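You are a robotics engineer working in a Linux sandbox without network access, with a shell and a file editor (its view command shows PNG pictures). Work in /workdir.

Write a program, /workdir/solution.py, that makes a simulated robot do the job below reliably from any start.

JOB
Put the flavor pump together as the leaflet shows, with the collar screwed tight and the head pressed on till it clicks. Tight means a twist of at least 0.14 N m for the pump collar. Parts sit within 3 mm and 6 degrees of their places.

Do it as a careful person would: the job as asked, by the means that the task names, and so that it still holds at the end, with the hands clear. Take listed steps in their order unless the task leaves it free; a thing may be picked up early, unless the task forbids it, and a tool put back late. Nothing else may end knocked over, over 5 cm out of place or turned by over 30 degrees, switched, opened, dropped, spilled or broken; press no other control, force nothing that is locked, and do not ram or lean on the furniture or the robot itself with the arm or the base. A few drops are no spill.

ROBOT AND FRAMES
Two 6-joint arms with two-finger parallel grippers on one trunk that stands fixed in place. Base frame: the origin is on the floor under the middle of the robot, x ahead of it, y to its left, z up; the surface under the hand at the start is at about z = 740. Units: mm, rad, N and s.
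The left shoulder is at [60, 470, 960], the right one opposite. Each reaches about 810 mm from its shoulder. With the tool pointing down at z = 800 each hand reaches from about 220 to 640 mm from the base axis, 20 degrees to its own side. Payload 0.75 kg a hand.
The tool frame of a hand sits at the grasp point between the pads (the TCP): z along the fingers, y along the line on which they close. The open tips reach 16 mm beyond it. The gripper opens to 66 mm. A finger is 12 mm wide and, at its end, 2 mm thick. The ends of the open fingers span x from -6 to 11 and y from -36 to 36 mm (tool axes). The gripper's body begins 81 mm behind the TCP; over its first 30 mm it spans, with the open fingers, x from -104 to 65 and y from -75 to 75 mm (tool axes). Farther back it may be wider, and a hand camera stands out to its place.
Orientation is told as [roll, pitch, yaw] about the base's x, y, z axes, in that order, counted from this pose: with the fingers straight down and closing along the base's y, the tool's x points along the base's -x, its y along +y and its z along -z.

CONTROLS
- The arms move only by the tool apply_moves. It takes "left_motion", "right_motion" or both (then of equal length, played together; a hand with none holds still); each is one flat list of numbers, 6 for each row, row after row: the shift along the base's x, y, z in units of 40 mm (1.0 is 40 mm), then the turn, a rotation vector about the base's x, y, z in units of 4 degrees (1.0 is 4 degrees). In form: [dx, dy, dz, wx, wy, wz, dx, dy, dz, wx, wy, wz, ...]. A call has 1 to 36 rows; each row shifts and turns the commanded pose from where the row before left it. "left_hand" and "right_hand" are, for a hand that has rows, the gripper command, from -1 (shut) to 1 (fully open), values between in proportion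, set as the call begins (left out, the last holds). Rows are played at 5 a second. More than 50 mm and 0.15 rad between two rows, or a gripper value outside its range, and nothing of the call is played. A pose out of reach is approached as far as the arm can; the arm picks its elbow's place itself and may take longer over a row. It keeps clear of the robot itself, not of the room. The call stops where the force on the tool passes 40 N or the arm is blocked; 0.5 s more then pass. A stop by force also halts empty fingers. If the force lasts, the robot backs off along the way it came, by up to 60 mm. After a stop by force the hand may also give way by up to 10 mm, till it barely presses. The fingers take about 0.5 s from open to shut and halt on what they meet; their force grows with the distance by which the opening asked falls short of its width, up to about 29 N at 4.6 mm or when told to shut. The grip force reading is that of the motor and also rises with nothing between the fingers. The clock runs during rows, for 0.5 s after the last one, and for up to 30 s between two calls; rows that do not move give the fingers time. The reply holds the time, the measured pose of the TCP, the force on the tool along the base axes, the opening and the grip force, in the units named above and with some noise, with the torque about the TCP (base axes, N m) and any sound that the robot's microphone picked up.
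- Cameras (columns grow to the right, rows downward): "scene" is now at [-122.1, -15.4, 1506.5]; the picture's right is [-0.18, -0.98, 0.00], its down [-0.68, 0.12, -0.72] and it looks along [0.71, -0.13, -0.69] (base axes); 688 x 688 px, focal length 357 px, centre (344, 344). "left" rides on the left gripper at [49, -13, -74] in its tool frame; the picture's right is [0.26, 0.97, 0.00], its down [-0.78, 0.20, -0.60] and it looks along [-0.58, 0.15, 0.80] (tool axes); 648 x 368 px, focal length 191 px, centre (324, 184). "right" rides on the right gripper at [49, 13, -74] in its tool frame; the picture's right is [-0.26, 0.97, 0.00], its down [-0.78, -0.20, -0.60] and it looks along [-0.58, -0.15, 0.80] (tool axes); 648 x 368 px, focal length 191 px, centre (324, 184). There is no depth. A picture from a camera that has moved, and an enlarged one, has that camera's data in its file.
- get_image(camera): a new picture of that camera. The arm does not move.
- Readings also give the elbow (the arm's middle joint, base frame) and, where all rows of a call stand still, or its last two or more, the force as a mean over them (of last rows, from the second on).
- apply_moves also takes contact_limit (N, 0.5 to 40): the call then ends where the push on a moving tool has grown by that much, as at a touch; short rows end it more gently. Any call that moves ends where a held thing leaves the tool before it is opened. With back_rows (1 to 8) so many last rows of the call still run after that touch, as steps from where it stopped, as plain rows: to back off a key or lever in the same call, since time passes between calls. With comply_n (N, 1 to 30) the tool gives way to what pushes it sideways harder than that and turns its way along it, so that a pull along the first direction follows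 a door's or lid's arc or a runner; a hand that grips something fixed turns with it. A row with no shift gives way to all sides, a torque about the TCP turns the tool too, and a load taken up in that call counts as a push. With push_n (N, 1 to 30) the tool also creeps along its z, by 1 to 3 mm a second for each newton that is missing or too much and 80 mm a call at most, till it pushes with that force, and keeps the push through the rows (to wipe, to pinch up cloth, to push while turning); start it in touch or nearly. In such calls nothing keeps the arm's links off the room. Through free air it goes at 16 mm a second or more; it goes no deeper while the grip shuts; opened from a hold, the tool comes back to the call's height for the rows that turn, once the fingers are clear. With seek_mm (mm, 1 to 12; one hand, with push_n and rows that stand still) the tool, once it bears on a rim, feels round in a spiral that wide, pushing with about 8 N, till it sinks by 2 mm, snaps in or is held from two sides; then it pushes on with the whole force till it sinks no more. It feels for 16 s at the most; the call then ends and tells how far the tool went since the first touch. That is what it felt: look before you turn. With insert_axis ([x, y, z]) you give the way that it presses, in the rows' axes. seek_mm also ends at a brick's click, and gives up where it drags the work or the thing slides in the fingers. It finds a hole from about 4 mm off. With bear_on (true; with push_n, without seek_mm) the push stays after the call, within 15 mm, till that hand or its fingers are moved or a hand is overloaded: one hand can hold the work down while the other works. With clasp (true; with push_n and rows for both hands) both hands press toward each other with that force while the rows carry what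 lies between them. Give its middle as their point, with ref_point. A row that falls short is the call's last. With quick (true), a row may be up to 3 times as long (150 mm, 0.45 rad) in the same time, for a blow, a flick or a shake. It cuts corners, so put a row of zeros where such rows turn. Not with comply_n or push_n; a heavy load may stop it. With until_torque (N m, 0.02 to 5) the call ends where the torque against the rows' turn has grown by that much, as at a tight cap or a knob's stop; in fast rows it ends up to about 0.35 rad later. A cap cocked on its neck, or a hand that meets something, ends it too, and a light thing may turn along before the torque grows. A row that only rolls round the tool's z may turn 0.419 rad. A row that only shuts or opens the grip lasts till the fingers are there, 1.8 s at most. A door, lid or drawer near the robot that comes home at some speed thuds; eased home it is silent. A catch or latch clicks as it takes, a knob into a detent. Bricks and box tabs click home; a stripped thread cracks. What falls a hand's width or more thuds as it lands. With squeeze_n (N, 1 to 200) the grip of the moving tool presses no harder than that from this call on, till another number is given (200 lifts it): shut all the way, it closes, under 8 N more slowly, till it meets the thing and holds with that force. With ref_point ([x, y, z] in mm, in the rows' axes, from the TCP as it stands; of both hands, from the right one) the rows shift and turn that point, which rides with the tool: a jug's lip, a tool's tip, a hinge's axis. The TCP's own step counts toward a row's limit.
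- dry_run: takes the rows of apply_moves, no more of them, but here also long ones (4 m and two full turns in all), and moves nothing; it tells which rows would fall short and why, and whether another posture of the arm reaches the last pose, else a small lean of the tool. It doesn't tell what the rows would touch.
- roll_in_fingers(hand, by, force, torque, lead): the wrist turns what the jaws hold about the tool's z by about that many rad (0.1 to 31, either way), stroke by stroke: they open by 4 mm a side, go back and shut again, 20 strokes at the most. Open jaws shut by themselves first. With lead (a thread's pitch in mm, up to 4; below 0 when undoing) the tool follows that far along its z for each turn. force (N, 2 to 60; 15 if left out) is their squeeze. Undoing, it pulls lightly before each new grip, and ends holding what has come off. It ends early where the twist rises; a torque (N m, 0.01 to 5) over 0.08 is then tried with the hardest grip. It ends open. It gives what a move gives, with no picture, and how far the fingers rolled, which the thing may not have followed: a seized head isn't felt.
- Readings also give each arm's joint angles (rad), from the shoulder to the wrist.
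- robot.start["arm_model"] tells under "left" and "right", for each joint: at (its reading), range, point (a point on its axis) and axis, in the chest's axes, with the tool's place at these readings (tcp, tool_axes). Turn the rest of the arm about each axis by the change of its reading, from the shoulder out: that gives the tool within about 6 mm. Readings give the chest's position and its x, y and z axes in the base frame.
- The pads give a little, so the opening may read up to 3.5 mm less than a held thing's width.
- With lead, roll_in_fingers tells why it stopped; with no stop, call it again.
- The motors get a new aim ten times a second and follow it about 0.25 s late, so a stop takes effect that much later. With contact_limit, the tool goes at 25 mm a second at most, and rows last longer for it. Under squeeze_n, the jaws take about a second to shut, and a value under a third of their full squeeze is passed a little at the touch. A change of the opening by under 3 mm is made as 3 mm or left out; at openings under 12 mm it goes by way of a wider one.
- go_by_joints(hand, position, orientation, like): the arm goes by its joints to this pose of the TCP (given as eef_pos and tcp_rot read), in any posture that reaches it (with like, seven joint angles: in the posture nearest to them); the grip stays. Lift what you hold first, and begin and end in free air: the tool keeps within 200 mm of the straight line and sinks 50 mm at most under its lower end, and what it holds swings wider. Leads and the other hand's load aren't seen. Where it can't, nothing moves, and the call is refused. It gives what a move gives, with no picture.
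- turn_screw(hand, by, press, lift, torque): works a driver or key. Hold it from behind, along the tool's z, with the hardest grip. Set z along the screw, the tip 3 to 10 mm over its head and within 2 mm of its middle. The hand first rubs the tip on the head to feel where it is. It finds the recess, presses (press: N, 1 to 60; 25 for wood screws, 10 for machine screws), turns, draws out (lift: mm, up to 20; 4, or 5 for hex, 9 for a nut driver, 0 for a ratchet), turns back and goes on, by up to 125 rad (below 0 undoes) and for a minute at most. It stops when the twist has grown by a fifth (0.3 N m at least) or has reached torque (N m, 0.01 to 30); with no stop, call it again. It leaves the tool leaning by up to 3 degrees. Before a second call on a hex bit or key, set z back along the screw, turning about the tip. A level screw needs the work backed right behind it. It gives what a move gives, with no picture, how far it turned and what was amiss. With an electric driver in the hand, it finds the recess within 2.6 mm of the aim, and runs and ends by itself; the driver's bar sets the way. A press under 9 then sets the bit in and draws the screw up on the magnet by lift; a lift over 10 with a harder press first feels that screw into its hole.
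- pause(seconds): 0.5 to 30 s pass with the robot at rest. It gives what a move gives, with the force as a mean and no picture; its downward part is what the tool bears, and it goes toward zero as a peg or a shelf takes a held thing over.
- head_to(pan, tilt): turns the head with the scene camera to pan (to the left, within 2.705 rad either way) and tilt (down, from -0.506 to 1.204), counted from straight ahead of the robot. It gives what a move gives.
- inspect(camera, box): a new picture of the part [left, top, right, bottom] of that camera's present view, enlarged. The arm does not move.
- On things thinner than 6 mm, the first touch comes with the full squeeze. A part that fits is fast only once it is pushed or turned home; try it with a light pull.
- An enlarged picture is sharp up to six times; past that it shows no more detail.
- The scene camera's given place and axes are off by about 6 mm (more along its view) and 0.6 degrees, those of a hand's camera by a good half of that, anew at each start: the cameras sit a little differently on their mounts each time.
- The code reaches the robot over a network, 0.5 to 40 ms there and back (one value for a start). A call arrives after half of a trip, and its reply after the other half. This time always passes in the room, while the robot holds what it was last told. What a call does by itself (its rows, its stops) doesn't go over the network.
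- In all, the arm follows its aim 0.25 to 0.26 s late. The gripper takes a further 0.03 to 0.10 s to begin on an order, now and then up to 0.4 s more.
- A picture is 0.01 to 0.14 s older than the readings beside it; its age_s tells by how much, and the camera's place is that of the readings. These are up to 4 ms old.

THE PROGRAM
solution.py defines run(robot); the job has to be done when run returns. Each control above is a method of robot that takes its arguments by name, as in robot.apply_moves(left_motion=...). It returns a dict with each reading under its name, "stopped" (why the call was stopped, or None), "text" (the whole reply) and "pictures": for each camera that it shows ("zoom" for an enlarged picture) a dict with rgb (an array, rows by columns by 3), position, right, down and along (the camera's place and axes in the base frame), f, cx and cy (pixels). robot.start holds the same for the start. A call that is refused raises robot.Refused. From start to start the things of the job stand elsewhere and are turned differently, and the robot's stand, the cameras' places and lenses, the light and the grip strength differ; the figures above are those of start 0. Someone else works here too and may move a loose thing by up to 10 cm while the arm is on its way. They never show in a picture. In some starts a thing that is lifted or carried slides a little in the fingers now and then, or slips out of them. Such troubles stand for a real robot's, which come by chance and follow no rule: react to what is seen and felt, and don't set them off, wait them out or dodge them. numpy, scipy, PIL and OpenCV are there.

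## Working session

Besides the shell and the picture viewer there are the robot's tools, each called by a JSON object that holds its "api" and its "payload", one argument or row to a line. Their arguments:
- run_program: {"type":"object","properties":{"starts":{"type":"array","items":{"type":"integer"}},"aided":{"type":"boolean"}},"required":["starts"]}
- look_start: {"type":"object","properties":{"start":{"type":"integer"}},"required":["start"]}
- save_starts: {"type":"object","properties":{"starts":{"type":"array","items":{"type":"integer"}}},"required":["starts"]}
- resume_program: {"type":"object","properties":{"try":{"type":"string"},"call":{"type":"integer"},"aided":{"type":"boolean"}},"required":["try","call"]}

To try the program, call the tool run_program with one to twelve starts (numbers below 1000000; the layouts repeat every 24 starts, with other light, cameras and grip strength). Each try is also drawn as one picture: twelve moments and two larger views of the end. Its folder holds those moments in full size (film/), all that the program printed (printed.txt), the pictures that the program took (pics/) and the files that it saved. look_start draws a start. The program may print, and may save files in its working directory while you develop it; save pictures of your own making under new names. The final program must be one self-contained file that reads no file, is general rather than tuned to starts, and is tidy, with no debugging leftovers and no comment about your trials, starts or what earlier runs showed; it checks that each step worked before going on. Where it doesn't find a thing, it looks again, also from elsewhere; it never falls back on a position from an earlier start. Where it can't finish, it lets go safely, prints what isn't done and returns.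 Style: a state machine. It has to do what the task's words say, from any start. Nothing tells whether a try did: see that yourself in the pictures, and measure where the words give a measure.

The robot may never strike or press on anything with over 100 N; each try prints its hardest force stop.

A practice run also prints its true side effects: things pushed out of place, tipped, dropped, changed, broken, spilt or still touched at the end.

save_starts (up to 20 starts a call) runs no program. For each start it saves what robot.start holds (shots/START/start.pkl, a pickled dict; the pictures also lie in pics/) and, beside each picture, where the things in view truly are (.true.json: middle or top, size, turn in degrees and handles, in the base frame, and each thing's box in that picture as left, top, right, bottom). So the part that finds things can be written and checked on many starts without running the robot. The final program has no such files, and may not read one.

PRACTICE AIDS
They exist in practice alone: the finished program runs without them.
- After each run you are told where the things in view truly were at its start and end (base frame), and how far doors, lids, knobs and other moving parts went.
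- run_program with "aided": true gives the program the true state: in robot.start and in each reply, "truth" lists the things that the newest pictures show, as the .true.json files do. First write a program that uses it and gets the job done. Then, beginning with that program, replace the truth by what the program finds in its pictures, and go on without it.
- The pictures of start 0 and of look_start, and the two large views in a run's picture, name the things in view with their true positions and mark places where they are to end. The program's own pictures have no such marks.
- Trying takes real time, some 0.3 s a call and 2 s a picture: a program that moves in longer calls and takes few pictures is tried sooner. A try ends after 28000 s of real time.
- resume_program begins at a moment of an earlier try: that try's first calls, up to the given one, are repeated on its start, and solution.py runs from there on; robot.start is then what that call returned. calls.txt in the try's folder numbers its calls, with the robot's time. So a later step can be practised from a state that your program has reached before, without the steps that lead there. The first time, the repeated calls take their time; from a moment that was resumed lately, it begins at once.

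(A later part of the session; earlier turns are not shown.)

```bash
cd /workdir/dev; cat vis.py eyes.py
```

```text
import cv2


def unit(vectors):
    return vectors / np.maximum(np.linalg.norm(vectors, axis=-1, keepdims=True), 1e-9)


def nudge(x):
    """Small rigid motion: three shifts and a rotation vector."""
    return pose(x[:3], turn(x[3:6]))


class Loft:
    """Body swept along z. Its section is a core rectangle grown by the profile's radius."""

    def __init__(self, profile, rims=(), core=(0, 0), at=(0, 0, 0), axes=None, sides=True):
        self.profile = np.array(profile, float)
        self.rims = [self.profile[i] for i in rims]
        self.core = np.array(core, float)
        self.frame = pose(at, axes)
        self.sides = sides

    def holds(self, points, margin):
        p = apply(inv(self.frame), points)
        radius, z = self.profile.T
        out = np.maximum(np.abs(p[..., :2]) - self.core, 0)
        return ((p[..., 2] > z[0] + margin) & (p[..., 2] < z[-1] - margin)
                & (np.hypot(out[..., 0], out[..., 1]) < np.interp(p[..., 2], z, radius) - margin))

    def distance(self, points):
        p = apply(inv(self.frame), points)
        radius, z = self.profile.T
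        out = np.maximum(np.abs(p[..., :2]) - self.core, 0)
        beside = np.hypot(out[..., 0], out[..., 1]) - np.interp(p[..., 2], z, radius)
        beyond = np.maximum(z[0] - p[..., 2], p[..., 2] - z[-1])
        return np.hypot(np.maximum(beside, 0), np.maximum(beyond, 0)) + np.minimum(np.maximum(beside, beyond), 0)

    def skin(self, step):
        radius, z = self.profile.T
        levels = np.linspace(z[0], z[-1], int((z[-1] - z[0]) / step) + 2)
        return apply(self.frame, np.vstack([self.rim(np.interp(h, z, radius), h, step)[0] for h in levels]))

    def rim(self, radius, z, step):
        count = 4 * int(np.ceil(max(np.pi * radius / 2 / step, 2)))
        a = (np.arange(count) + 0.5) * 2 * np.pi / count
        out = np.column_stack([np.cos(a), np.sin(a)])
        points, normals = [out * radius + np.sign(out) * self.core], [out]
        for k in (0, 1):
            count = int(2 * self.core[1 - k] / step)
            run = ((np.arange(count) + 0.5) / max(count, 1) * 2 - 1) * self.core[1 - k]
            for s in (-1, 1):
                out = np.tile(np.eye(2)[k] * s, (count, 1))
                points.append(out * (self.core[k] + radius) + np.outer(run, np.eye(2)[1 - k]))
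                normals.append(out)
        points, normals = np.vstack(points), np.vstack(normals)
        return (np.column_stack([points, np.full(len(points), z)]),
                np.column_stack([-normals[:, 1], normals[:, 0], np.zeros(len(points))]))

    def flanks(self, eye, step):
        for (r0, z0), (r1, z1) in zip(self.profile[:-1], self.profile[1:]):
            count = int(np.hypot(r1 - r0, z1 - z0) / step + 0.5)
            if z1 - z0 < 0.2 or not count:
                continue
            t = (np.arange(count) + 0.5) / count
            for corner in {(sx * self.core[0], sy * self.core[1]) for sx in (-1, 1) for sy in (-1, 1)}:
                d = eye[:2] - corner
                cosine = (r0 + (r1 - r0) / (z1 - z0) * (eye[2] - z0)) / max(np.hypot(*d), 1e-6)
                for s in (-1, 1) if abs(cosine) < 1 else ():
                    a = np.arctan2(d[1], d[0]) + s * np.arccos(cosine)
                    out = np.array([np.cos(a), np.sin(a)])
                    if (out * corner >= 0).all():
                        way = np.append(out * (r1 - r0), z1 - z0)
                        yield (np.append(corner + out * r0, z0) + np.outer(t, way),
                               np.tile(way / np.linalg.norm(way), (count, 1)))

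    def edges(self, eye, step):
        found = [self.rim(r, z, step) for r, z in self.rims]
        if self.sides:
            found += self.flanks(apply(inv(self.frame), eye), step)
        return [(apply(self.frame, p), t @ self.frame[:3, :3].T) for p, t in found]


class Sphere(Loft):
    def __init__(self, radius):
        a = np.linspace(0, np.pi, 9)
        super().__init__(np.column_stack([np.sin(a), 1 - np.cos(a)]) * radius)
        self.radius = radius

    def edges(self, eye, step):
        way = eye - UP * self.radius
        axes = np.linalg.svd(way[None])[2][[1, 2, 0]].T
        points, tangents = self.rim(self.radius * (1 + 0.5 * self.radius ** 2 / (way @ way)), 0, step)
        return [(points @ axes.T + UP * self.radius, tangents @ axes.T)]


class Shape:
    """Solids less hollows. A clear shape hides nothing else, and its linings show through it."""

    def __init__(self, solids, hollows=(), clear=False, linings=()):
        self.solids, self.hollows, self.clear, self.linings = solids, hollows, clear, linings
        self.skin = np.vstack([solid.skin(8) for solid in solids])
        self.middle = (self.skin.min(0) + self.skin.max(0)) / 2
        self.radius = np.linalg.norm(self.skin - self.middle, axis=1).max()
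        spots = np.random.default_rng(0).uniform(self.skin.min(0), self.skin.max(0), (2000, 3))
        self.inside = spots[self.distance(spots) < -2][:20]

    def distance(self, points):
        return np.min([solid.distance(points) for solid in self.solids], axis=0)

    def holds(self, points, margin=0.0):
        inside = np.any([s.holds(points, margin) for s in self.solids], axis=0)
        for hollow in self.hollows:
            inside &= ~hollow.holds(points, -margin - 0.01)
        return inside

    def hides(self, points, eye, margin=0.25):
        ways = eye - points
        lengths = np.linalg.norm(ways, axis=1)[:, None]
        steps = np.minimum(np.cumsum(np.linspace(0.7, 6.0, 70)), lengths) / lengths
        return self.holds(points[:, None] + steps[..., None] * ways[:, None], margin).any(1)

    def edges(self, eye, step):
        found = [e for loft in [*self.solids, *self.hollows] for e in loft.edges(eye, step)]
        points, tangents = np.vstack([p for p, _ in found]), np.vstack([t for _, t in found])
        seen = ~self.hides(points, eye)
        found = [(points[seen], tangents[seen]), *(e for loft in self.linings for e in loft.edges(eye, step))]
        return np.vstack([p for p, _ in found]), np.vstack([t for _, t in found])


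class Picture:
    def __init__(self, data):
        self.rgb = data["rgb"]
        self.f, self.centre = data["f"], np.array([data["cx"], data["cy"]]) - 0.5
        u, _, vt = np.linalg.svd(np.array([data["right"], data["down"], data["along"]]).T)
        self.pose = pose(data["position"], u @ vt)
        self.size = np.array(self.rgb.shape[1::-1])
        self.blocked = np.zeros(self.rgb.shape[:2], np.uint8)
        r, g, b = np.moveaxis(np.log(self.rgb.astype(np.float32) + 25), 2, 0)
        self.tone = cv2.GaussianBlur(np.dstack([(r + g + b) / 3, r - g, g - b]), (0, 0), 0.8)
        self.maps = {}

    def pixels(self, points):
        """Pixels of points given in the camera's frame."""
        return self.centre + self.f * points[..., :2] / np.maximum(points[..., 2:], 1.0)

    def sample(self, pixels, image=None):
        pixels = pixels.astype(np.float32)
        return cv2.remap(self.tone if image is None else image, pixels[..., 0], pixels[..., 1],
                         cv2.INTER_LINEAR, borderMode=cv2.BORDER_REPLICATE)

    def contour(self, shape, frame, spacing=6.0):
        """Edge points of a shape at frame in the camera, with their pixels and normals."""
        eye = inv(frame)[:3, 3]
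        points, tangents = shape.edges(eye, spacing * max(np.linalg.norm(eye), 60) / self.f)
        seen = apply(frame, points)
        pixels = self.pixels(seen)
        run = self.pixels(apply(frame, points + 0.05 * tangents)) - pixels
        keep = (seen[:, 2] > 15) & (np.linalg.norm(run, axis=1) * seen[:, 2] > 0.01 * self.f)
        return points[keep], pixels[keep], unit(run[keep]) @ [[0, 1], [-1, 0]]

    def outline(self, shape, frame, screens=()):
        """The part of the contour that is in the picture and that neither mask nor screens hide."""
        points, pixels, normals = self.contour(shape, frame)
        seen = apply(frame, points)
        keep = (pixels > 3).all(1) & (pixels < self.size - 4).all(1)
        index = np.round(pixels[keep]).astype(int)
        keep[keep] = self.blocked[index[:, 1], index[:, 0]] == 0
        for screen, place in screens:
            middle, ways = apply(place, screen.middle), unit(seen)
            near = keep & (np.linalg.norm(middle - ways * (ways @ middle)[:, None], axis=1) < screen.radius)
            if near.any():
                keep[near] = ~screen.hides(apply(inv(place), seen[near]), inv(place)[:3, 3])
        return points[keep], pixels[keep], normals[keep]

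    def steps_across(self, pixels, normals, reach):
        """Edges on each point's normal: their offsets and their weights from 0 to 1."""
        offsets = np.arange(-reach - 2, reach + 3, dtype=float)
        line = pixels[:, None] + offsets[:, None] * normals[:, None]
        along = normals @ [[0, 1], [-1, 0]]
        strips = [self.sample(line + k * along[:, None]) for k in (-2.5, -1.2, 0, 1.2, 2.5)]
        profile = np.mean(strips, axis=0)
        across = np.linalg.norm(profile[:, 2:] - profile[:, :-2], axis=2) / 2
        askew = np.linalg.norm(strips[4] - strips[0], axis=2)[:, 2:-2] / 5
        low, mid, high = across[:, :-2], across[:, 1:-1], across[:, 2:]
        peak = (mid > low) & (mid >= high)
        shift = np.where(peak, 0.5 * (low - high) / np.minimum(low - 2 * mid + high, -1e-9), 0)
        return offsets[2:-2] + shift, peak * mid ** 2 / (mid ** 2 + 0.012 ** 2 + 8 * askew ** 2)

    def edge_maps(self, blur):
        """How much each pixel looks like an edge, for twelve directions of the normal."""
        if blur in self.maps:
            return self.maps[blur]
        tone = cv2.GaussianBlur(self.tone, (0, 0), 0.6 * blur)
        gx, gy = (cv2.Sobel(tone, cv2.CV_32F, *d) / 8 for d in ((1, 0), (0, 1)))
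        xx, xy, yy = (gx * gx).sum(2), (gx * gy).sum(2), (gy * gy).sum(2)
        maps = self.maps[blur] = []
        for a in np.arange(12) * np.pi / 12:
            c, s = np.float32(np.cos(a)), np.float32(np.sin(a))
            across = c * c * xx + 2 * c * s * xy + s * s * yy
            m = across / (across + 10 * (xx + yy - across) + (0.008 / blur) ** 2)
            maps.append(cv2.GaussianBlur(m, (0, 0), 0.7 * blur))
        return maps


def directions(normals):
    return np.round(np.arctan2(normals[:, 1], normals[:, 0]) * 12 / np.pi).astype(int) % 12


def sweep(picture, outlines, reach, blur=1.5):
    """Slides outlines over a picture: (score, index of the outline, shift) of each, best first."""
    maps = [np.pad(m, reach + 1, constant_values=0.1) for m in picture.edge_maps(blur)]
    found, n = [], 2 * reach + 1
    for index, (pixels, normals) in enumerate(outlines):
        if len(pixels) < 8:
            continue
        total = np.zeros((n, n), np.float32)
        for (u, v), k in zip(np.round(pixels).astype(int) + 1, directions(normals)):
            total += maps[k][v:v + n, u:u + n]
        v, u = np.unravel_index(total.argmax(), total.shape)
        found.append((total[v, u] / len(pixels), index, np.array([u - reach, v - reach], float)))
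    return sorted(found, key=lambda f: -f[0])


def linearise(sightings, spread, z):
    """For each sighting: its picture, outline and how the outline's pixels move with z."""
    moved = [sightings((z + 1e-3 * e) * spread) for e in np.eye(len(z))]
    for k, (picture, shape, frame, *screens) in enumerate(sightings(z * spread)):
        points, pixels, normals = picture.outline(shape, frame, *screens)
        slopes = np.stack([picture.pixels(apply(m[k][2], points)) - pixels for m in moved], axis=2) / 1e-3
        scale = picture.f / max(apply(frame, points)[:, 2].mean(), 20) if len(points) else 1.0
        yield picture, pixels, normals, slopes, scale


def catch(sightings, spread, start):
    """A better start for fit: each outline is slid over its picture as far as the prior allows."""
    seen = []
    for picture, pixels, normals, slopes, scale in linearise(sightings, spread, start / spread):
        if len(pixels) >= 12:
            slope = slopes.mean(0)
            reach = int(np.clip(2.5 * np.linalg.norm(slope, axis=1).max(), 3, 110))
            _, _, shift = sweep(picture, [(pixels, normals)], reach, float(np.clip(np.round(0.4 * scale), 1, 4)))[0]
            seen.append((slope / (0.5 * scale + 1), shift / (0.5 * scale + 1)))
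    z, weights = np.zeros(len(spread)), np.ones(len(seen))
    for _ in range(5 if seen else 0):
        info = np.eye(len(z)) + sum(w * s.T @ s for w, (s, _) in zip(weights, seen))
        z = np.linalg.solve(info, sum(w * s.T @ d for w, (s, d) in zip(weights, seen)))
        weights = [1 / (1 + np.sum((s @ z - d) ** 2) / 2) for s, d in seen]
    return start + z * spread


def fit(sightings, spread, start=None, widths=(5, 3, 2, 1.2, 0.8)):
    """Moves outlines onto the pictures' edges.

    sightings(x) lists (picture, shape, frame in the camera, screens if any) for parameters x, whose
    prior is a zero-mean Gaussian of the given spread. Returns x, its information matrix and, for each
    sighting, the share of its outline that found an edge (NaN where too little of it is in view).
    """
    spread = np.asarray(spread, float)
    z = np.zeros(len(spread)) if start is None else start / spread
    for width in widths:
        blocks = [(np.einsum("ik,ikj->ij", normals, slopes), *picture.steps_across(pixels, normals, int(3 * width + 2)))
                  if len(pixels) >= 8 else None
                  for picture, pixels, normals, slopes, _ in linearise(sightings, spread, z)]
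        step = np.zeros(len(z))
        for _ in range(6):
            info, pull, shares = np.eye(len(z)), -z.copy(), []
            for block in blocks:
                if block is None:
                    shares.append(np.nan)
                    continue
                slopes, offsets, weights = block
                near = weights * np.exp(-0.5 * ((offsets - (slopes @ step)[:, None]) / width) ** 2)
                shares.append(near.max(1).mean())
                near = near / (near.sum(1, keepdims=True) + 0.15) / (4 * width ** 2)
                info += (slopes.T * near.sum(1)) @ slopes
                pull += slopes.T @ (near * offsets).sum(1)
            step = np.linalg.solve(info, pull)
        z = z + step
    return z * spread, info / np.outer(spread, spread), np.array(shares)


class Fingers:
    """The straight edges by which the fingers show in their own hand's camera."""

    LINES = [((3.6, 0.1, 16.3), (-1.0, -0.1, 15.9), 4),
             ((-2.7, 0.1, 14.0), (-22.5, 5.65, -40.3), 24),
             ((7.05, 1.94, 17.3), (13.8, 15.0, -14.4), 20)]
    HULLS = [[(5, 0, 17), (-2.5, 0, 16.5), (5, 2, 17), (-26, 6, -47), (-22, 24, -47), (17, 6, -37), (17, 23, -37)],
             [(x, y, z) for x, z in ((16, -36), (22, -41), (26, -50), (22, -58), (17, -70), (-29, -57), (-26, -47))
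              for y in (6.5, 28.5)]]

    def __init__(self, gap):
        self.gap = gap

    def spread(self, points):
        points = np.asarray(points, float) + [0, self.gap / 2, 0]
        return points, points * [1, -1, 1]

    def edges(self, eye, step):
        runs = [p for a, b, count in self.LINES for p in self.spread(np.linspace(a, b, count))]
        return np.vstack(runs), np.vstack([np.gradient(p, axis=0) / np.linalg.norm(p[1] - p[0]) for p in runs])

    def block(self, picture, frame, margin=1.2):
        for hull in self.HULLS:
            for points in self.spread(hull):
                block_hull(picture, apply(frame, points), margin * picture.f / np.linalg.norm(frame[:3, 3]))


def block_hull(picture, points, margin):
    hull = cv2.convexHull(np.clip(picture.pixels(points), -3e4, 3e4).astype(np.int32))
    cv2.fillConvexPoly(picture.blocked, hull, 1)
    cv2.polylines(picture.blocked, [hull], True, 1, int(2 * margin + 1))
def rigid(axes):
    u, _, vt = np.linalg.svd(axes)
    return u @ vt


RIGHT_MOUNT = pose([48.6, 13, -74], rigid(np.array([[-0.257, 0.9664, 0], [-0.7747, -0.206, -0.5977],
                                                    [-0.5777, -0.1536, 0.8017]]).T))
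MOUNTS = {"right": RIGHT_MOUNT, "left": np.diag([1, -1, 1, 1]) @ RIGHT_MOUNT @ np.diag([-1, 1, 1, 1])}


def on_table(x, y, yaw):
    return pose([x, y, TABLE], about(2, yaw))


class Camera:
    def __init__(self, link, name):
        self.link, self.name = link, name
        self.whole = Picture(link.robot.start["pictures"][name])

    def shoot(self, points=None, margin=1.15):
        """A new picture, enlarged round the given points of the room if there are any."""
        size = self.whole.size
        if points is not None:
            pixels = self.whole.pixels(apply(inv(self.place()), points))
            half = np.clip((np.ptp(pixels, axis=0) / size).max() * margin, 1 / 6, 1) * size / 2
            middle = np.clip((pixels.min(0) + pixels.max(0)) / 2, half, size - half)
            box = np.clip(np.round([middle - half, middle + half]), 0, size)
        if points is None or half[0] > 0.45 * size[0]:
            picture = Picture(self.link("get_image", camera=self.name)["pictures"][self.name])
        else:
            picture = Picture(self.link("inspect", camera=self.name, box=box.ravel().tolist())["pictures"]["zoom"])
        picture.pose = self.place()
        return picture


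class SceneCamera(Camera):
    def __init__(self, link):
        super().__init__(link, "scene")
        self.pose = self.whole.pose

    def place(self):
        return self.pose


class HandCamera(Camera):
    def __init__(self, link, arm):
        super().__init__(link, arm.side)
        self.arm, self.mount = arm, MOUNTS[arm.side]

    def place(self):
        return self.arm.tool() @ self.mount

    def takes_in(self, tool, point):
        """Whether a point of the room lies well within the view from the pose tool."""
        pixel = self.whole.pixels(apply(inv(tool @ self.mount), point))
        return (np.abs(pixel / self.whole.size - 0.5) < 0.4).all()

    def shoot(self, points=None, margin=1.15, mask=True):
        picture = super().shoot(points, margin)
        picture.joints = self.arm.joints()
        if mask:
            Fingers(self.arm.reading("finger_gap")).block(picture, inv(self.mount))
        return picture

    def find_mount(self, pictures):
        """Finds how the camera sits on the hand from the open fingers."""
        fingers, nominal = Fingers(self.arm.reading("finger_gap")), MOUNTS[self.name]
        results = [fit(lambda x: [(p, fingers, inv(nominal @ nudge(x))) for p in pictures], [2.3, 2.3, 4.5, 0.005, 0.005, 0.005],
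                       np.pad(start, (0, 3)), (4, 2, 1.2, 0.8)) for start in product((-4, 0, 4), (-4, 0, 4), (-10, -3, 3, 10))]
        x, _, shares = max(results, key=lambda result: result[2].mean())
        if not shares.mean() > 0.55:
            raise Setback(f"the {self.name} fingers don't show in their camera")
        self.mount = nominal @ nudge(x)
        for picture in pictures:
            fingers.block(picture, inv(self.mount))


def resect(picture, tool, mount, stand):
    """True tool pose from one picture of the stand, its covariance, and how well the outline fits."""
    def frame(x):
        return inv(tool @ nudge(x) @ mount) @ stand

    guesses = [np.array([0, 0, 0, a, b, c]) for a in (-0.05, 0, 0.05) for b in (-0.06, 0, 0.06) for c in (-0.05, 0, 0.05)]
    results = []
    for _, index, shift in sweep(picture, [picture.outline(STAND, frame(x))[1:] for x in guesses], 25)[:3]:
        start = guesses[index].copy()
        start[:3] = -mount[:3, :3] @ np.append(shift, 0) * apply(frame(start), [0, 0, 30])[2] / picture.f
        results.append(fit(lambda x: [(picture, STAND, frame(x))], [15] * 3 + [0.08] * 3, start, (4, 3, 2, 1.2, 0.8, 0.8)))
        if results[-1][2][0] > 0.7:
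            break
    x, info, shares = max(results, key=lambda r: r[2][0])
    return tool @ nudge(x), np.linalg.inv(info), shares[0]


def find_offsets(arms, views, stand):
    """Joint offsets of both arms and the stand's pose, from tool poses seen relative to the stand."""
    spread = np.array([0.025, 0.015, 0.015, 0.06, 0.06, 0.06] * 2 + [15, 15, 0.03])

    def misses(z):
        x = z * spread
        found = [z]
        for arm, joints, seen, covariance in views:
            k = 6 * arms.index(arm)
            tool = arm.kin.forward(joints + x[k:k + 6]) @ TOOL_SHIFT
            error = inv(stand @ pose([x[12], x[13], 0], about(2, x[14])) @ seen) @ tool
            noise = covariance + np.diag([0.8 ** 2] * 3 + [0.004 ** 2] * 3)
            found.append(np.linalg.solve(np.linalg.cholesky(noise), between(np.eye(4), error)))
        return np.concatenate(found)

    result = least_squares(misses, np.zeros(15), loss="soft_l1", f_scale=2.0)
    x = result.x * spread
    for k, arm in enumerate(arms):
        arm.offsets = x[6 * k:6 * k + 6]
    return stand @ pose([x[12], x[13], 0], about(2, x[14])), np.abs(result.fun[15:]).reshape(-1, 6).max(1)
```

```bash
cd /workdir/dev; cat arm.py xdev.py xdrop.py dbg.py build.py ed.py head.py
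```

```text
TOOL_SHIFT = pose([0.9, 0.4, -2.2])
FRICTION = np.array([1.6, 0, 4.0, 0, 1.0, 0]) * 1e-3
SAG = {1: -0.009, -1: -0.038}
SLACK = np.array([0.3, 0.3, 1.5, 0.015, 0.015, 0.015])


def jacobian(point, points, lines):
    return np.vstack([np.cross(lines, point - points).T, lines.T])


class Setback(Exception):
    """Something didn't come off."""


class Link:
    """The robot, with its newest readings."""

    def __init__(self, robot):
        self.robot, self.readings = robot, dict(robot.start)

    def __call__(self, control, **arguments):
        reply = getattr(self.robot, control)(**arguments)
        self.readings.update(reply)
        return reply


class Arm:
    """One arm. Poses are true poses: the readings corrected by the joints' offsets."""

    def __init__(self, link, side):
        self.link, self.side = link, side
        self.kin = Kinematics(link.readings["arm_model"][side], np.round(link.readings["chest position"]))
        self.offsets = np.zeros(6)
        self.lag = np.array([0, 0, -0.005, 0, -0.002, 0])
        self.sag = dict(SAG)
        self.anchor()

    def reading(self, name):
        return self.link.readings[f"{self.side}_{name}"]

    def read_pose(self):
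        return pose(self.reading("eef_pos"), Rotation.from_euler("xyz", self.reading("tcp_rot")).as_matrix() @ TOOL_DOWN)

    def joints(self):
        """Joint readings, sharpened by the finer reading of the tool's place."""
        q = np.delete(self.reading("joint angles"), 2)
        tool, points, lines = self.kin.chain(q)
        weights = np.repeat([1 / 150, 1.0], 3)
        slopes = jacobian(tool[:3, 3], points, lines) * weights[:, None]
        miss = between(tool, self.read_pose()) * weights
        return q + np.linalg.solve(slopes.T @ slopes + 0.02 * np.eye(6), slopes.T @ miss)

    def tool(self, q=None):
        return self.kin.forward((self.joints() if q is None else q) + self.offsets) @ TOOL_SHIFT

    def solve(self, tool):
        q = self.kin.inverse(tool @ inv(TOOL_SHIFT))
        return None if q is None else q - self.offsets

    def anchor(self):
        """Gives the robot an aim that holds the arm where it is, so that its aim is known from here on."""
        self.way = np.zeros(6)
        self.aim = self.lead(self.joints(), self.way)
        tool = self.kin.forward(self.aim)
        try:
            self.link("go_by_joints", hand=self.side, position=tool[:3, 3].tolist(), like=self.reading("joint angles"),
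                      orientation=Rotation.from_matrix(tool[:3, :3] @ TOOL_DOWN).as_euler("xyz").tolist())
        except self.link.robot.Refused:
            self.aim = self.joints()

    def lever(self, q):
        """How far the wrist is out from the shoulder, in units of its usual reach."""
        return np.hypot(*(self.kin.chain(q)[1][3] - self.kin.shoulder)[:2]) / 550

    def lead(self, q, way):
        """The aim that holds the joints at q when they have come the given way."""
        aim = q + self.lag + way * FRICTION
        aim[1] = q[1] + np.interp(way[1], [-1, 1], [self.sag[-1], self.sag[1]]) * self.lever(q)
        return aim

    def learn(self, before):
        """Takes the joints' lag behind their aim from a move through free air."""
        q = self.joints()
        self.lag = np.clip(self.lag + 0.4 * (self.aim - q - self.way * FRICTION - self.lag), -0.018, 0.012)
        if abs(self.way[1]) == 1:
            way = int(self.way[1])
            sag = (self.aim[1] - q[1]) / self.lever(q)
            if (q[1] - before[1]) * way > 0.003 or (sag - self.sag[way]) * way > 0:
                self.sag[way] = np.clip((sag + self.sag[way]) / 2, SAG[way] - 0.012, SAG[way] + 0.012)

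    def push(self):
        """The upward force on the tool, as the shoulder feels it."""
        tool, points, lines = self.kin.chain(self.joints())
        slope = jacobian(tool[:3, 3], points, lines)[:, 1]
        return slope @ np.append(self.reading("wrist_force"), 1000 * np.array(self.reading("torque"))) / slope[2]

    def play(self, aims, **options):
        """Sends joint aims as rows; False where the robot stopped short."""
        steps = [self.aim]
        for aim in aims:
            way = between(self.kin.forward(steps[-1]), self.kin.forward(aim))
            count = int(max(np.linalg.norm(way[:3]) / 42, np.linalg.norm(way[3:]) / 0.13)) + 1
            steps += list(np.linspace(steps[-1], aim, count + 1)[1:])
        for first in range(0, len(steps) - 1, 36):
            batch = steps[first:first + 37]
            poses = [self.kin.forward(q) for q in batch]
            rows = np.array([between(a, b) for a, b in zip(poses, poses[1:])]) / np.repeat([40, np.radians(4)], 3)
            reply = self.link("apply_moves", **{f"{self.side}_motion": rows.ravel().tolist()}, **options)
            if reply["stopped"] or "out of reach" in reply["text"]:
                SAY("  stop", self.side, reply["stopped"], "reach" if "out of reach" in reply["text"] else "", self.tool()[:3, 3], self.gap())
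                self.anchor()
                return False
            self.aim = batch[-1]
        return True

    def follow(self, path, speed=1.0, **options):
        """Runs through joint postures in even rows, leading each joint by its sag and its friction."""
        aims, last = [self.aim], self.joints()
        for q in path:
            self.way = np.clip(self.way + (q - last) / 0.003, -1, 1)
            aims += [self.lead(last + 0.1 * (q - last), self.way), self.lead(q, self.way)]
            last = q
        aims = np.array(aims)
        places = np.array([self.kin.forward(q)[:3, 3] for q in aims])
        turns = np.abs(np.diff(aims, axis=0))
        lengths = np.maximum.reduce([np.linalg.norm(np.diff(places, axis=0), axis=1) / 25,
                                     turns.max(1) / 0.07, turns.sum(1) / 0.14, np.full(len(turns), 1e-6)])
        marks = np.append(0, np.cumsum(lengths)) / speed
        times = np.linspace(0, marks[-1], int(marks[-1]) + 2)[1:]
        rows = np.column_stack([np.interp(times, marks, column) for column in aims.T])
        return self.play([*rows, rows[-1]], **options)

    def line(self, start, goal):
        """Postures along a straight line, or None where it leaves the reach."""
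        way = between(start, goal)
        count = int(max(np.linalg.norm(way[:3]) / 10, np.linalg.norm(way[3:]) / 0.05)) + 1
        path = [self.solve(pose(start[:3, 3] + t * way[:3], turn(t * way[3:]) @ start[:3, :3]))
                for t in np.linspace(0, 1, count + 1)[1:]]
        return None if any(q is None for q in path) else path

    def slide(self, goal, **options):
        path = self.line(self.tool(), goal)
        if path is None or not self.follow(path, 0.4, **options):
            raise Setback(f"the {self.side} arm was stopped")

    def park(self):
        """Eases the shoulder to the middle of its friction, where it doesn't creep."""
        if self.way[1]:
            self.way[1] = 0
            aim = self.aim.copy()
            aim[1] = self.lead(self.joints(), self.way)[1]
            self.play([aim, aim])

    def miss(self, goal, point):
        return between(self.tool() @ pose(point), goal @ pose(point))

    def joint_step(self, move, point, resting=()):
        """The turns that give a point of the tool a small move, without the resting joints."""
        q = self.joints()
        slopes = jacobian(apply(self.tool(q), point), *self.kin.chain(q + self.offsets)[1:]) / SLACK[:, None]
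        slopes[:, list(resting)] = 0
        return np.linalg.solve(slopes.T @ slopes + np.eye(6) / 0.03 ** 2, slopes.T @ (move / SLACK))

    def jog(self, move, point, resting=()):
        step = self.joint_step(move, point, resting)
        way = np.where(np.abs(step) > 2e-4, np.sign(step), self.way * (np.arange(6) != 1))
        aim = self.aim + step + (way - self.way) * FRICTION
        if way[1] != self.way[1]:
            aim[1] = self.lead(self.joints() + step, way * 0.85)[1]
        self.way = way
        return self.play([aim, aim])

    def settle(self, goal, point=(0, 0, 0), level=0.5, height=1.2, rounds=14):
        """Brings a point of the tool to where it is in the pose goal, in free air."""
        for _ in range(rounds):
            miss, before = self.miss(goal, point), self.joints()
            off, turned = np.hypot(*miss[:2]), np.abs(miss[3:]).max()
            TRACE.append([0, *miss[:3], self.push(), self.way[1], 1e3 * (self.aim - before)[1], 1e3 * self.sag[1], 1e3 * self.sag[-1], self.lever(before)])
            if self.push() > 7:
                raise Setback(f"the {self.side} hand has met something")
            if off < level and abs(miss[2]) < height and turned < 0.015:
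                break
            resting = [0] * int(off < 1.5 and turned < 0.02) + [1] * int(abs(miss[2]) < height)
            gain = 0.55 if off < 1.5 else 0.85
            if not self.jog(miss * [gain, gain, 0.85, 0.4, 0.4, 0.4], point, resting):
                raise Setback(f"the {self.side} arm was stopped")
            self.learn(before)

    def sink(self, goal, point=(0, 0, 0), steer=0.0, force=4.2):
        """Lowers a point of the tool to where it is in goal, or till it presses with force.

        It is steered closely for the first steer mm and loosely after that. Returns the height that is left.
        """
        top = -self.miss(goal, point)[2]
        for _ in range(int(max(top, 0) / 2) + 15):
            miss = self.miss(goal, point)
            TRACE.append([1, *miss[:3], self.push(), self.way[1], 1e3 * (self.aim - self.joints())[1], *self.reading("wrist_force")])
            if miss[2] > -0.7 or self.push() > force:
                break
            closely = top + miss[2] < steer
            gain = 0.5 if closely else 0.4 * max(1 - 1.5 / max(np.hypot(*miss[:2]), 0.1), 0)
            drop = min(2.0 if closely else 3.0, max(-miss[2], 1.5))
            if not self.jog(np.array([*miss[:2] * gain, -drop, 0, 0, 0]), point):
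                raise Setback(f"the {self.side} arm was stopped")
        return -self.miss(goal, point)[2]

    def bear_down(self, goal, point, force):
        """Presses straight down towards goal, with up to force; True once something has clicked."""
        for _ in range(45):
            miss = self.miss(goal, point)
            TRACE.append([2, *miss[:3], self.push(), *np.degrees(miss[3:]), self.gap()])
            if miss[2] > 0 or self.push() > force:
                break
            aim = self.aim + self.joint_step(np.array([*miss[:2] * 0.6, -3.0, *miss[3:] * 0.4]), point)
            went_on = self.play([aim, aim])
            if any(sound in self.link.readings["text"] for sound in ("snap", "click")):
                return True
            if not went_on:
                break
        return False

    def relax(self):
        """Takes the load off all joints."""
        self.way = np.zeros(6)
        aim = self.lead(self.joints(), self.way)
        self.play([*np.linspace(self.aim, aim, 6)[1:], aim])

    def gap(self):
        return self.reading("finger_gap")

    def grip(self, gap, **options):
        self.park()
        self.play([self.aim] * 5, **{f"{self.side}_hand": float(np.clip(gap / 33 - 1, -1, 1))}, **options)
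        return self.gap()
import pickle,time,os,traceback
np.set_printoptions(precision=2,suppress=True,linewidth=160)
LOG=[];TRACE=[];RATINGS=[];STROKES=[];PLAYS=[];NCALL=[0];NSHOW=[0];LINES=[];TRUTH={};JOB=[None];TAG=['']
def SAY(*a):
    LINES.append(' '.join(str(round(float(v),2) if isinstance(v,(float,np.floating)) else v) for v in a))
    open('say.txt','a').write(LINES[-1]+'\n')
_print=print
def print(*a): SAY('!!',*a);_print(*a)
def keep(tag,pic,**kw):
    LOG.append(dict(tag=tag,png=cv2.imencode('.png',pic.rgb)[1],f=pic.f,centre=pic.centre,pose=pic.pose,blocked=np.packbits(pic.blocked),**kw))
def overlay(pic,items,text=''):
    im=(255*(pic.rgb/255.)**0.7).astype(np.uint8);im[pic.blocked>0]=im[pic.blocked>0]*0.8+np.array([0,0,40])
    for k,it in enumerate(items):
        for u in pic.outline(*it)[1]: cv2.circle(im,tuple(int(round(v*8)) for v in u),7,[(0,255,0),(255,0,255),(0,200,255)][k%3],-1,cv2.LINE_AA,3)
    if pic.size[1]<400: im=im[::-1,::-1].copy()
    cv2.putText(im,text,(4,18),0,0.6,(255,255,0),2,cv2.LINE_AA);return im
def put(im,tag):
    os.makedirs('v',exist_ok=True);cv2.imwrite('v/%03d_%s.jpg'%(NSHOW[0],tag.replace(' ','_')),im[...,::-1]);NSHOW[0]+=1
def SHOW(things,sights,shares,x):
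    tag=TAG[0]+' '+things[0].name.split()[-1];pics=[]
    for s in sights:
        if s[0] not in pics: pics.append(s[0])
    for p in pics:
        if hasattr(p,'shown'): continue
        p.shown=1;idx=[i for i,s in enumerate(sights) if s[0] is p]
        keep(tag,p,n=NSHOW[0],frames=[sights[i][2] for i in idx],things=[t.name for t in things],call=NCALL[0])
        put(overlay(p,[sights[i][1:] for i in idx],'%d %s %s'%(NSHOW[0],tag,shares[idx])),tag)
    SAY('   ',NSHOW[0]-1,things[0].name.split()[-1],shares,*np.round(x[:6*len(things)].reshape(-1,6)*[1,1,1,57.3,57.3,57.3],1))
NAMES={'stand':'pump stand','drying block':'drying block','jar':'square pump jar','barrel':'pump barrel','ball':'valve ball','spring':'return spring','plunger':'pump plunger','collar':'pump collar','dose ring':'dose ring','cup':'dosing cup','head':'pump head'}
_call=Link.__call__
def _logged(self,control,**kw):
    NCALL[0]+=1
    r=_call(self,control,**kw);self.text=r.get('text','')
    for l in self.text.split('\n'):
        if l.startswith('heard'): SAY('  ',l,'call',NCALL[0])
    if r.get('pictures'):
        for t in r.get('truth',[]): TRUTH[t['name']]=dict(t,call=NCALL[0])
    return r
Link.__call__=_logged
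_play=Arm.play
def _played(self,aims,**kw):
    ok=_play(self,aims,**kw)
    PLAYS.append(dict(n=NCALL[0],side=self.side,rows=len(aims),aim=self.aim.copy(),q=self.joints(),tool=self.tool(),text=self.link.text,force=self.reading('wrist_force'),torque=self.reading('torque'),gap=self.gap(),t=self.link.readings['clock'],push=self.push(),kw=kw,trace=len(TRACE)))
    return ok
Arm.play=_played
_ov=Overview.__init__
def _kept(self,picture,*a):
    _ov(self,picture,*a);keep('overview',picture,args=a,call=NCALL[0],truth=dict(TRUTH))
Overview.__init__=_kept
def dump(): pickle.dump(dict(log=LOG,trace=TRACE,plays=PLAYS,ratings=RATINGS,strokes=STROKES),open('log.pkl','wb'))
def tell(*things):
    for t in things:
        u=TRUTH.get(NAMES[t.name])
        if u: SAY('   truth',t.name,u['centre'],u['foot_top_z'],u['yaw'],u['tilt'],'@',u['call'])
def ENTER(job,state):
    c=job.cell;ix=lambda l,v:None if v is None else l.index(v)
    if TAG[0] in('check','screw') and JOB[0] is not None: tell(JOB[0])
    TAG[0]=state.name.lower();JOB[0]=job.step.part if job.steps else None
    SAY(state.name,JOB[0].name if JOB[0] else '','call',NCALL[0],'t',int(c.link.readings['clock']),'cpu',int(time.process_time()))
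    s=dict(n=NCALL[0],show=NSHOW[0],state=state.name,readings={k:v for k,v in c.link.readings.items() if k!='pictures'},arms=[{k:getattr(a,k) for k in('offsets','lag','sag','way','aim')} for a in c.arms],mounts=[c.cameras[a].mount for a in c.arms],
           things=[(t.pose,ix(c.arms,t.holder),ix(c.things,t.base),ix(list(t.grips),t.grip)) for t in c.things],scene=c.scene.pose,left=len(job.steps),job={k:v for k,v in job.__dict__.items() if k not in('cell','steps')})
    os.makedirs('ck',exist_ok=True);pickle.dump(s,open('ck/%d.pkl'%NCALL[0],'wb'))
def restore(robot,run,n,live=True):
    s=pickle.load(open(f'/workdir/runs/{run}/ck/{n}.pkl','rb'));first=pickle.load(open(f'/workdir/runs/{run}/start.pkl','rb'))
    robot.start={**first,**s['readings'],**{k:v for k,v in robot.start.items() if k!='pictures'}}
    if live: pickle.dump(first,open('start.pkl','wb'))
    _a=Arm.anchor;Arm.anchor=lambda self:None;job=Job(robot);Arm.anchor=_a;c=job.cell;NCALL[0]=s['n'];NSHOW[0]=s['show']
    for a,d,m in zip(c.arms,s['arms'],s['mounts']):
        a.__dict__.update(d);c.cameras[a].mount=m
    at=lambda l,i:None if i is None else l[i]
    for t,(p,h,b,g) in zip(c.things,s['things']): t.pose,t.holder,t.base,t.grip=p,at(c.arms,h),at(c.things,b),at(t.grips,g)
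    c.scene.pose=s['scene'];job.steps=job.steps[len(job.steps)-s['left']:];job.__dict__.update(s['job'])
    return job,State[s['state']]
RESUME=None
def run(robot):
    try:
        if RESUME: job,state=restore(robot,*RESUME)
        else:
            pickle.dump(dict(robot.start),open('start.pkl','wb'));job,state=Job(robot),State.CALIBRATE
        job.run(state)
    except Exception: SAY(traceback.format_exc());_print(traceback.format_exc()[-300:])
    finally: dump()
MOUTHS={'jar':30,'barrel':113,'ball':129.5,'spring':129.5,'plunger':129.5,'collar':183,'dose ring':183,'cup':30,'head':183}
def _mouth(self,up=0.0): return upright(self.cell.stand.pose)@pose([*self.step.seat[:2],MOUTHS[self.step.part.name]+up])
def drop(job,f):
    c=job.cell;part=job.step.part;arm=part.holder
    if job.spot is None: c.suit(part,job.mouth(-job.step.tip-job.step.depth));tool=job.tool_at(job.step.tip+HOVER)
    else: tool=shifted(job.spot,UP*30)@inv(part.pose)
    path=route(arm,arm.solve(tool),c.bulk(arm),c.obstacles());k=int(f*len(path))
    if k: arm.follow(path[:k])
    SAY('  drop',part.name,f,apply(part.place(),part.shape.middle),part.skin()[:,2].min()-TABLE)
    arm.grip(min(arm.gap()+12,66));part.pose=part.holder=None;job.spot=None
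    arm.slide(shifted(arm.tool(),UP*40));c.link('pause',seconds=3)
def run(robot):
    try:
        pickle.dump(dict(robot.start),open('start.pkl','wb'));Job.mouth=_mouth;job=Job(robot);c=job.cell;rng=np.random.default_rng(int(abs(robot.start['left_eef_pos'][0])*10))
        ENTER(job,State.CALIBRATE);job.calibrate();job.survey();steps=list(job.steps)
        for s in steps:
            job.steps=[s];ENTER(job,State.PICK)
            try:
                if s.part.base is c.block: c.find(c.block,c.scene_views())
                job.pick();drop(job,rng.uniform(0,.5))
            except Setback as e:
                SAY('setback',e);job.recover()
            c.scene_views();tell(s.part)
        job.steps=steps;TAG[0]='close'
        for s in steps:
            u=TRUTH.get(NAMES[s.part.name])
            if not u or u['centre'][2]<700: continue
            m=np.array(u['centre']);arm=c.arms[int(m[1]<0)];c.rest(c.other(arm))
            for sw in (-.5,.5):
                h=heading_to(arm,m)+sw
                opts=[(d/60+t,c.eye_at(arm,m-d*(about(2,h)@about(1,.9))[:,0],tool_axes(h,t))) for d in (190,220,260) for t in (.2,.35,.5)]
                try:
                    if c.station(arm,opts,[]): keep('close',c.shoot(arm,m+np.array(box((-1,1),(-1,1),(-.6,.6)))*max(s.part.shape.radius,20),1.0),name=s.part.name,truth=dict(TRUTH))
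                except Setback as e: SAY('setback',e)
        c.rest(*c.arms);c.hand_views();c.scene_views()
        for s in steps: s.part.pose=s.part.base=None
        ENTER(job,State.SURVEY)
    except Exception: SAY(traceback.format_exc());_print(traceback.format_exc()[-300:])
    finally: dump()
import sys,os,pickle,glob,json,time,re
exec(open('/workdir/dev/head.py').read())
from PIL import Image
np.set_printoptions(precision=2,suppress=True,linewidth=170)
for _m in('kin','vis','arm','shapes','eyes','scan','world','cell','job'): exec(compile(open(f'/workdir/dev/{_m}.py').read(),f'/workdir/dev/{_m}.py','exec'))
TRACE=[];RATINGS=[];STROKES=[]
def SAY(*a): print(*[round(float(v),2) if isinstance(v,(float,np.floating)) else v for v in a])
def SHOW(*a): pass
ENTER=PEER=DEV=SHOW
NAMES={'stand':'pump stand','drying block':'drying block','jar':'square pump jar','barrel':'pump barrel','ball':'valve ball','spring':'return spring','plunger':'pump plunger','collar':'pump collar','dose ring':'dose ring','cup':'dosing cup','head':'pump head'}
def save(im,p='/tmp/m.png'): Image.fromarray(im).save(p)
def topic(e):
    p=Picture(dict(rgb=e['rgb'] if 'rgb' in e else cv2.imdecode(e['png'],1),f=e['f'],cx=e['centre'][0]+.5,cy=e['centre'][1]+.5,position=e['pose'][:3,3],right=e['pose'][:3,0],down=e['pose'][:3,1],along=e['pose'][:3,2]))
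    p.blocked=np.unpackbits(e['blocked'])[:p.blocked.size].reshape(p.blocked.shape);return p
def draw(pic,items=(),scale=1,gamma=0.7,text=None,stretch=False,mask=True,flip=False):
    im=pic.rgb/255.
    if stretch:
        lo,hi=np.percentile(im,[stretch,99.7]);im=np.clip((im-lo)/(hi-lo),0,1)
    im=(255*im**gamma).astype(np.uint8)
    if mask: im[pic.blocked>0]=im[pic.blocked>0]*0.7+np.array([0,0,60])
    im=cv2.resize(im,None,fx=scale,fy=scale,interpolation=cv2.INTER_CUBIC)
    for it in items:
        shape,frame=it[:2];col=it[2] if len(it)>2 else (0,255,0)
        _,px,_=pic.outline(shape,frame)
        for u in (px+0.5)*scale-0.5: cv2.circle(im,tuple(int(round(v*8)) for v in u),5,col,-1,cv2.LINE_AA,3)
    if flip: im=im[::-1,::-1].copy()
    if text: cv2.putText(im,text,(4,16),cv2.FONT_HERSHEY_SIMPLEX,0.5,(255,255,0),1,cv2.LINE_AA)
    return im
def grid(ims,cols,w=None,out='/tmp/m.png'):
    w=w or ims[0].shape[1]
    ims=[cv2.resize(i,(w,int(i.shape[0]*w/i.shape[1])),interpolation=cv2.INTER_AREA) for i in ims]
    rows=[ims[i:i+cols] for i in range(0,len(ims),cols)]
    W=np.zeros((sum(max(i.shape[0] for i in r) for r in rows),cols*w,3),np.uint8);y=0
    for r in rows:
        for j,i in enumerate(r): W[y:y+i.shape[0],j*w:(j+1)*w]=i
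        y+=max(i.shape[0] for i in r)
    save(W,out)
def loadlog(run): return pickle.load(open(f'/workdir/runs/{run}/log.pkl','rb'))
from scipy.spatial import cKDTree
def fitshape(pics,build,par,widths=(10,6,4,2.5,1.5,1,1),cam=(.4,.4,.4,.002,.002,.002)):
    """par: name->(value,sigma); build(values)->(shape,world frame)"""
    names=list(par);x0=np.r_[[par[n][0] for n in names],np.zeros(6*len(pics))];sp=np.r_[[par[n][1] for n in names],np.tile(cam,len(pics))];N=len(names)
    def sight(z,k):
        x=x0+z*sp;s,F=build(dict(zip(names,x)));return s,inv(pics[k].pose@nudge(x[N+6*k:N+6*k+6]))@F
    z=np.zeros(len(x0))
    for w in widths:
        blocks=[]
        for k,p in enumerate(pics):
            _,px,nr=p.outline(*sight(z,k));S=np.zeros((len(px),len(z)))
            for j in list(range(N))+list(range(N+6*k,N+6*k+6)):
                e=np.zeros(len(z));e[j]=1e-3;_,p2,_=p.outline(*sight(z+e,k));d,i=cKDTree(p2).query(px)
                S[:,j]=np.where(d<0.3,((p2[i]-px)*nr).sum(1)/1e-3,0)
            blocks.append((S,*p.steps_across(px,nr,int(3*w+2))))
        step=np.zeros(len(z))
        for _ in range(6):
            info,pull,sh=np.eye(len(z)),-z.copy(),[]
            for S,o,wt in blocks:
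                near=wt*np.exp(-.5*((o-(S@step)[:,None])/w)**2);sh.append(near.max(1).mean())
                near=near/(near.sum(1,keepdims=True)+.15)/(4*w*w);info+=(S.T*near.sum(1))@S;pull+=S.T@(near*o).sum(1)
            step=np.linalg.solve(info,pull)
        z=z+step
    x=x0+z*sp;sd=np.sqrt(np.diag(np.linalg.inv(info)))*sp
    print(' '.join(f'{n}={v:.2f}({s:.2f})' for n,v,s in zip(names,x,sd)),np.array(sh))
    return [sight(z,k) for k in range(len(pics))]
def crop(im,pic,s,F,scale,m=25):
    _,px,_=pic.outline(s,F);a=np.maximum((px.min(0)-m)*scale,0).astype(int);b=((px.max(0)+m)*scale).astype(int)
    c=im[a[1]:b[1],a[0]:b[0]][::-1,::-1];h,w=c.shape[:2];n=max(h,w);o=np.zeros((n,n,3),np.uint8);o[:h,:w]=c;return o
import sys,re
args=sys.argv[1:];final='--final' in args;args=[a for a in args if a!='--final']
parts='kin vis arm shapes eyes scan world cell job'.split()+args
head=open('/workdir/dev/head.py').read()
out=head.rstrip('\n')+'\n\n'
for p in parts:
    s=open('/workdir/dev/'+p+'.py').read()
    s=re.sub(r'^(import numpy as np|import cv2|from scipy.spatial.transform import Rotation)\n','',s,flags=re.M)
    if final: s=re.sub(r'^ *(SAY\(|SHOW\(|TRACE\.|RATINGS\.|STROKES\.|ENTER\(|PEER\(|DEV\().*\n','',s,flags=re.M)
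    out+=s.strip('\n')+'\n\n\n'
open('/workdir/solution.py','w').write(out.rstrip('\n')+'\n')
def sub(f,a,b,n=1):
    f='/workdir/dev/'+f;s=open(f).read();assert s.count(a)==n,(f,a,s.count(a));open(f,'w').write(s.replace(a,b))
def swap(f,first,until,new):
    """replace from the text first up to (not including) the text until"""
    f='/workdir/dev/'+f;s=open(f).read();assert s.count(first)==1,(f,first,s.count(first));i=s.index(first);j=len(s) if until is None else s.index(until,i+1);open(f,'w').write(s[:i]+new+s[j:])
"""Puts the flavor pump together."""
from contextlib import suppress
from enum import Enum, auto
from itertools import product

import cv2
import numpy as np
from scipy.optimize import least_squares
from scipy.spatial.transform import Rotation
```

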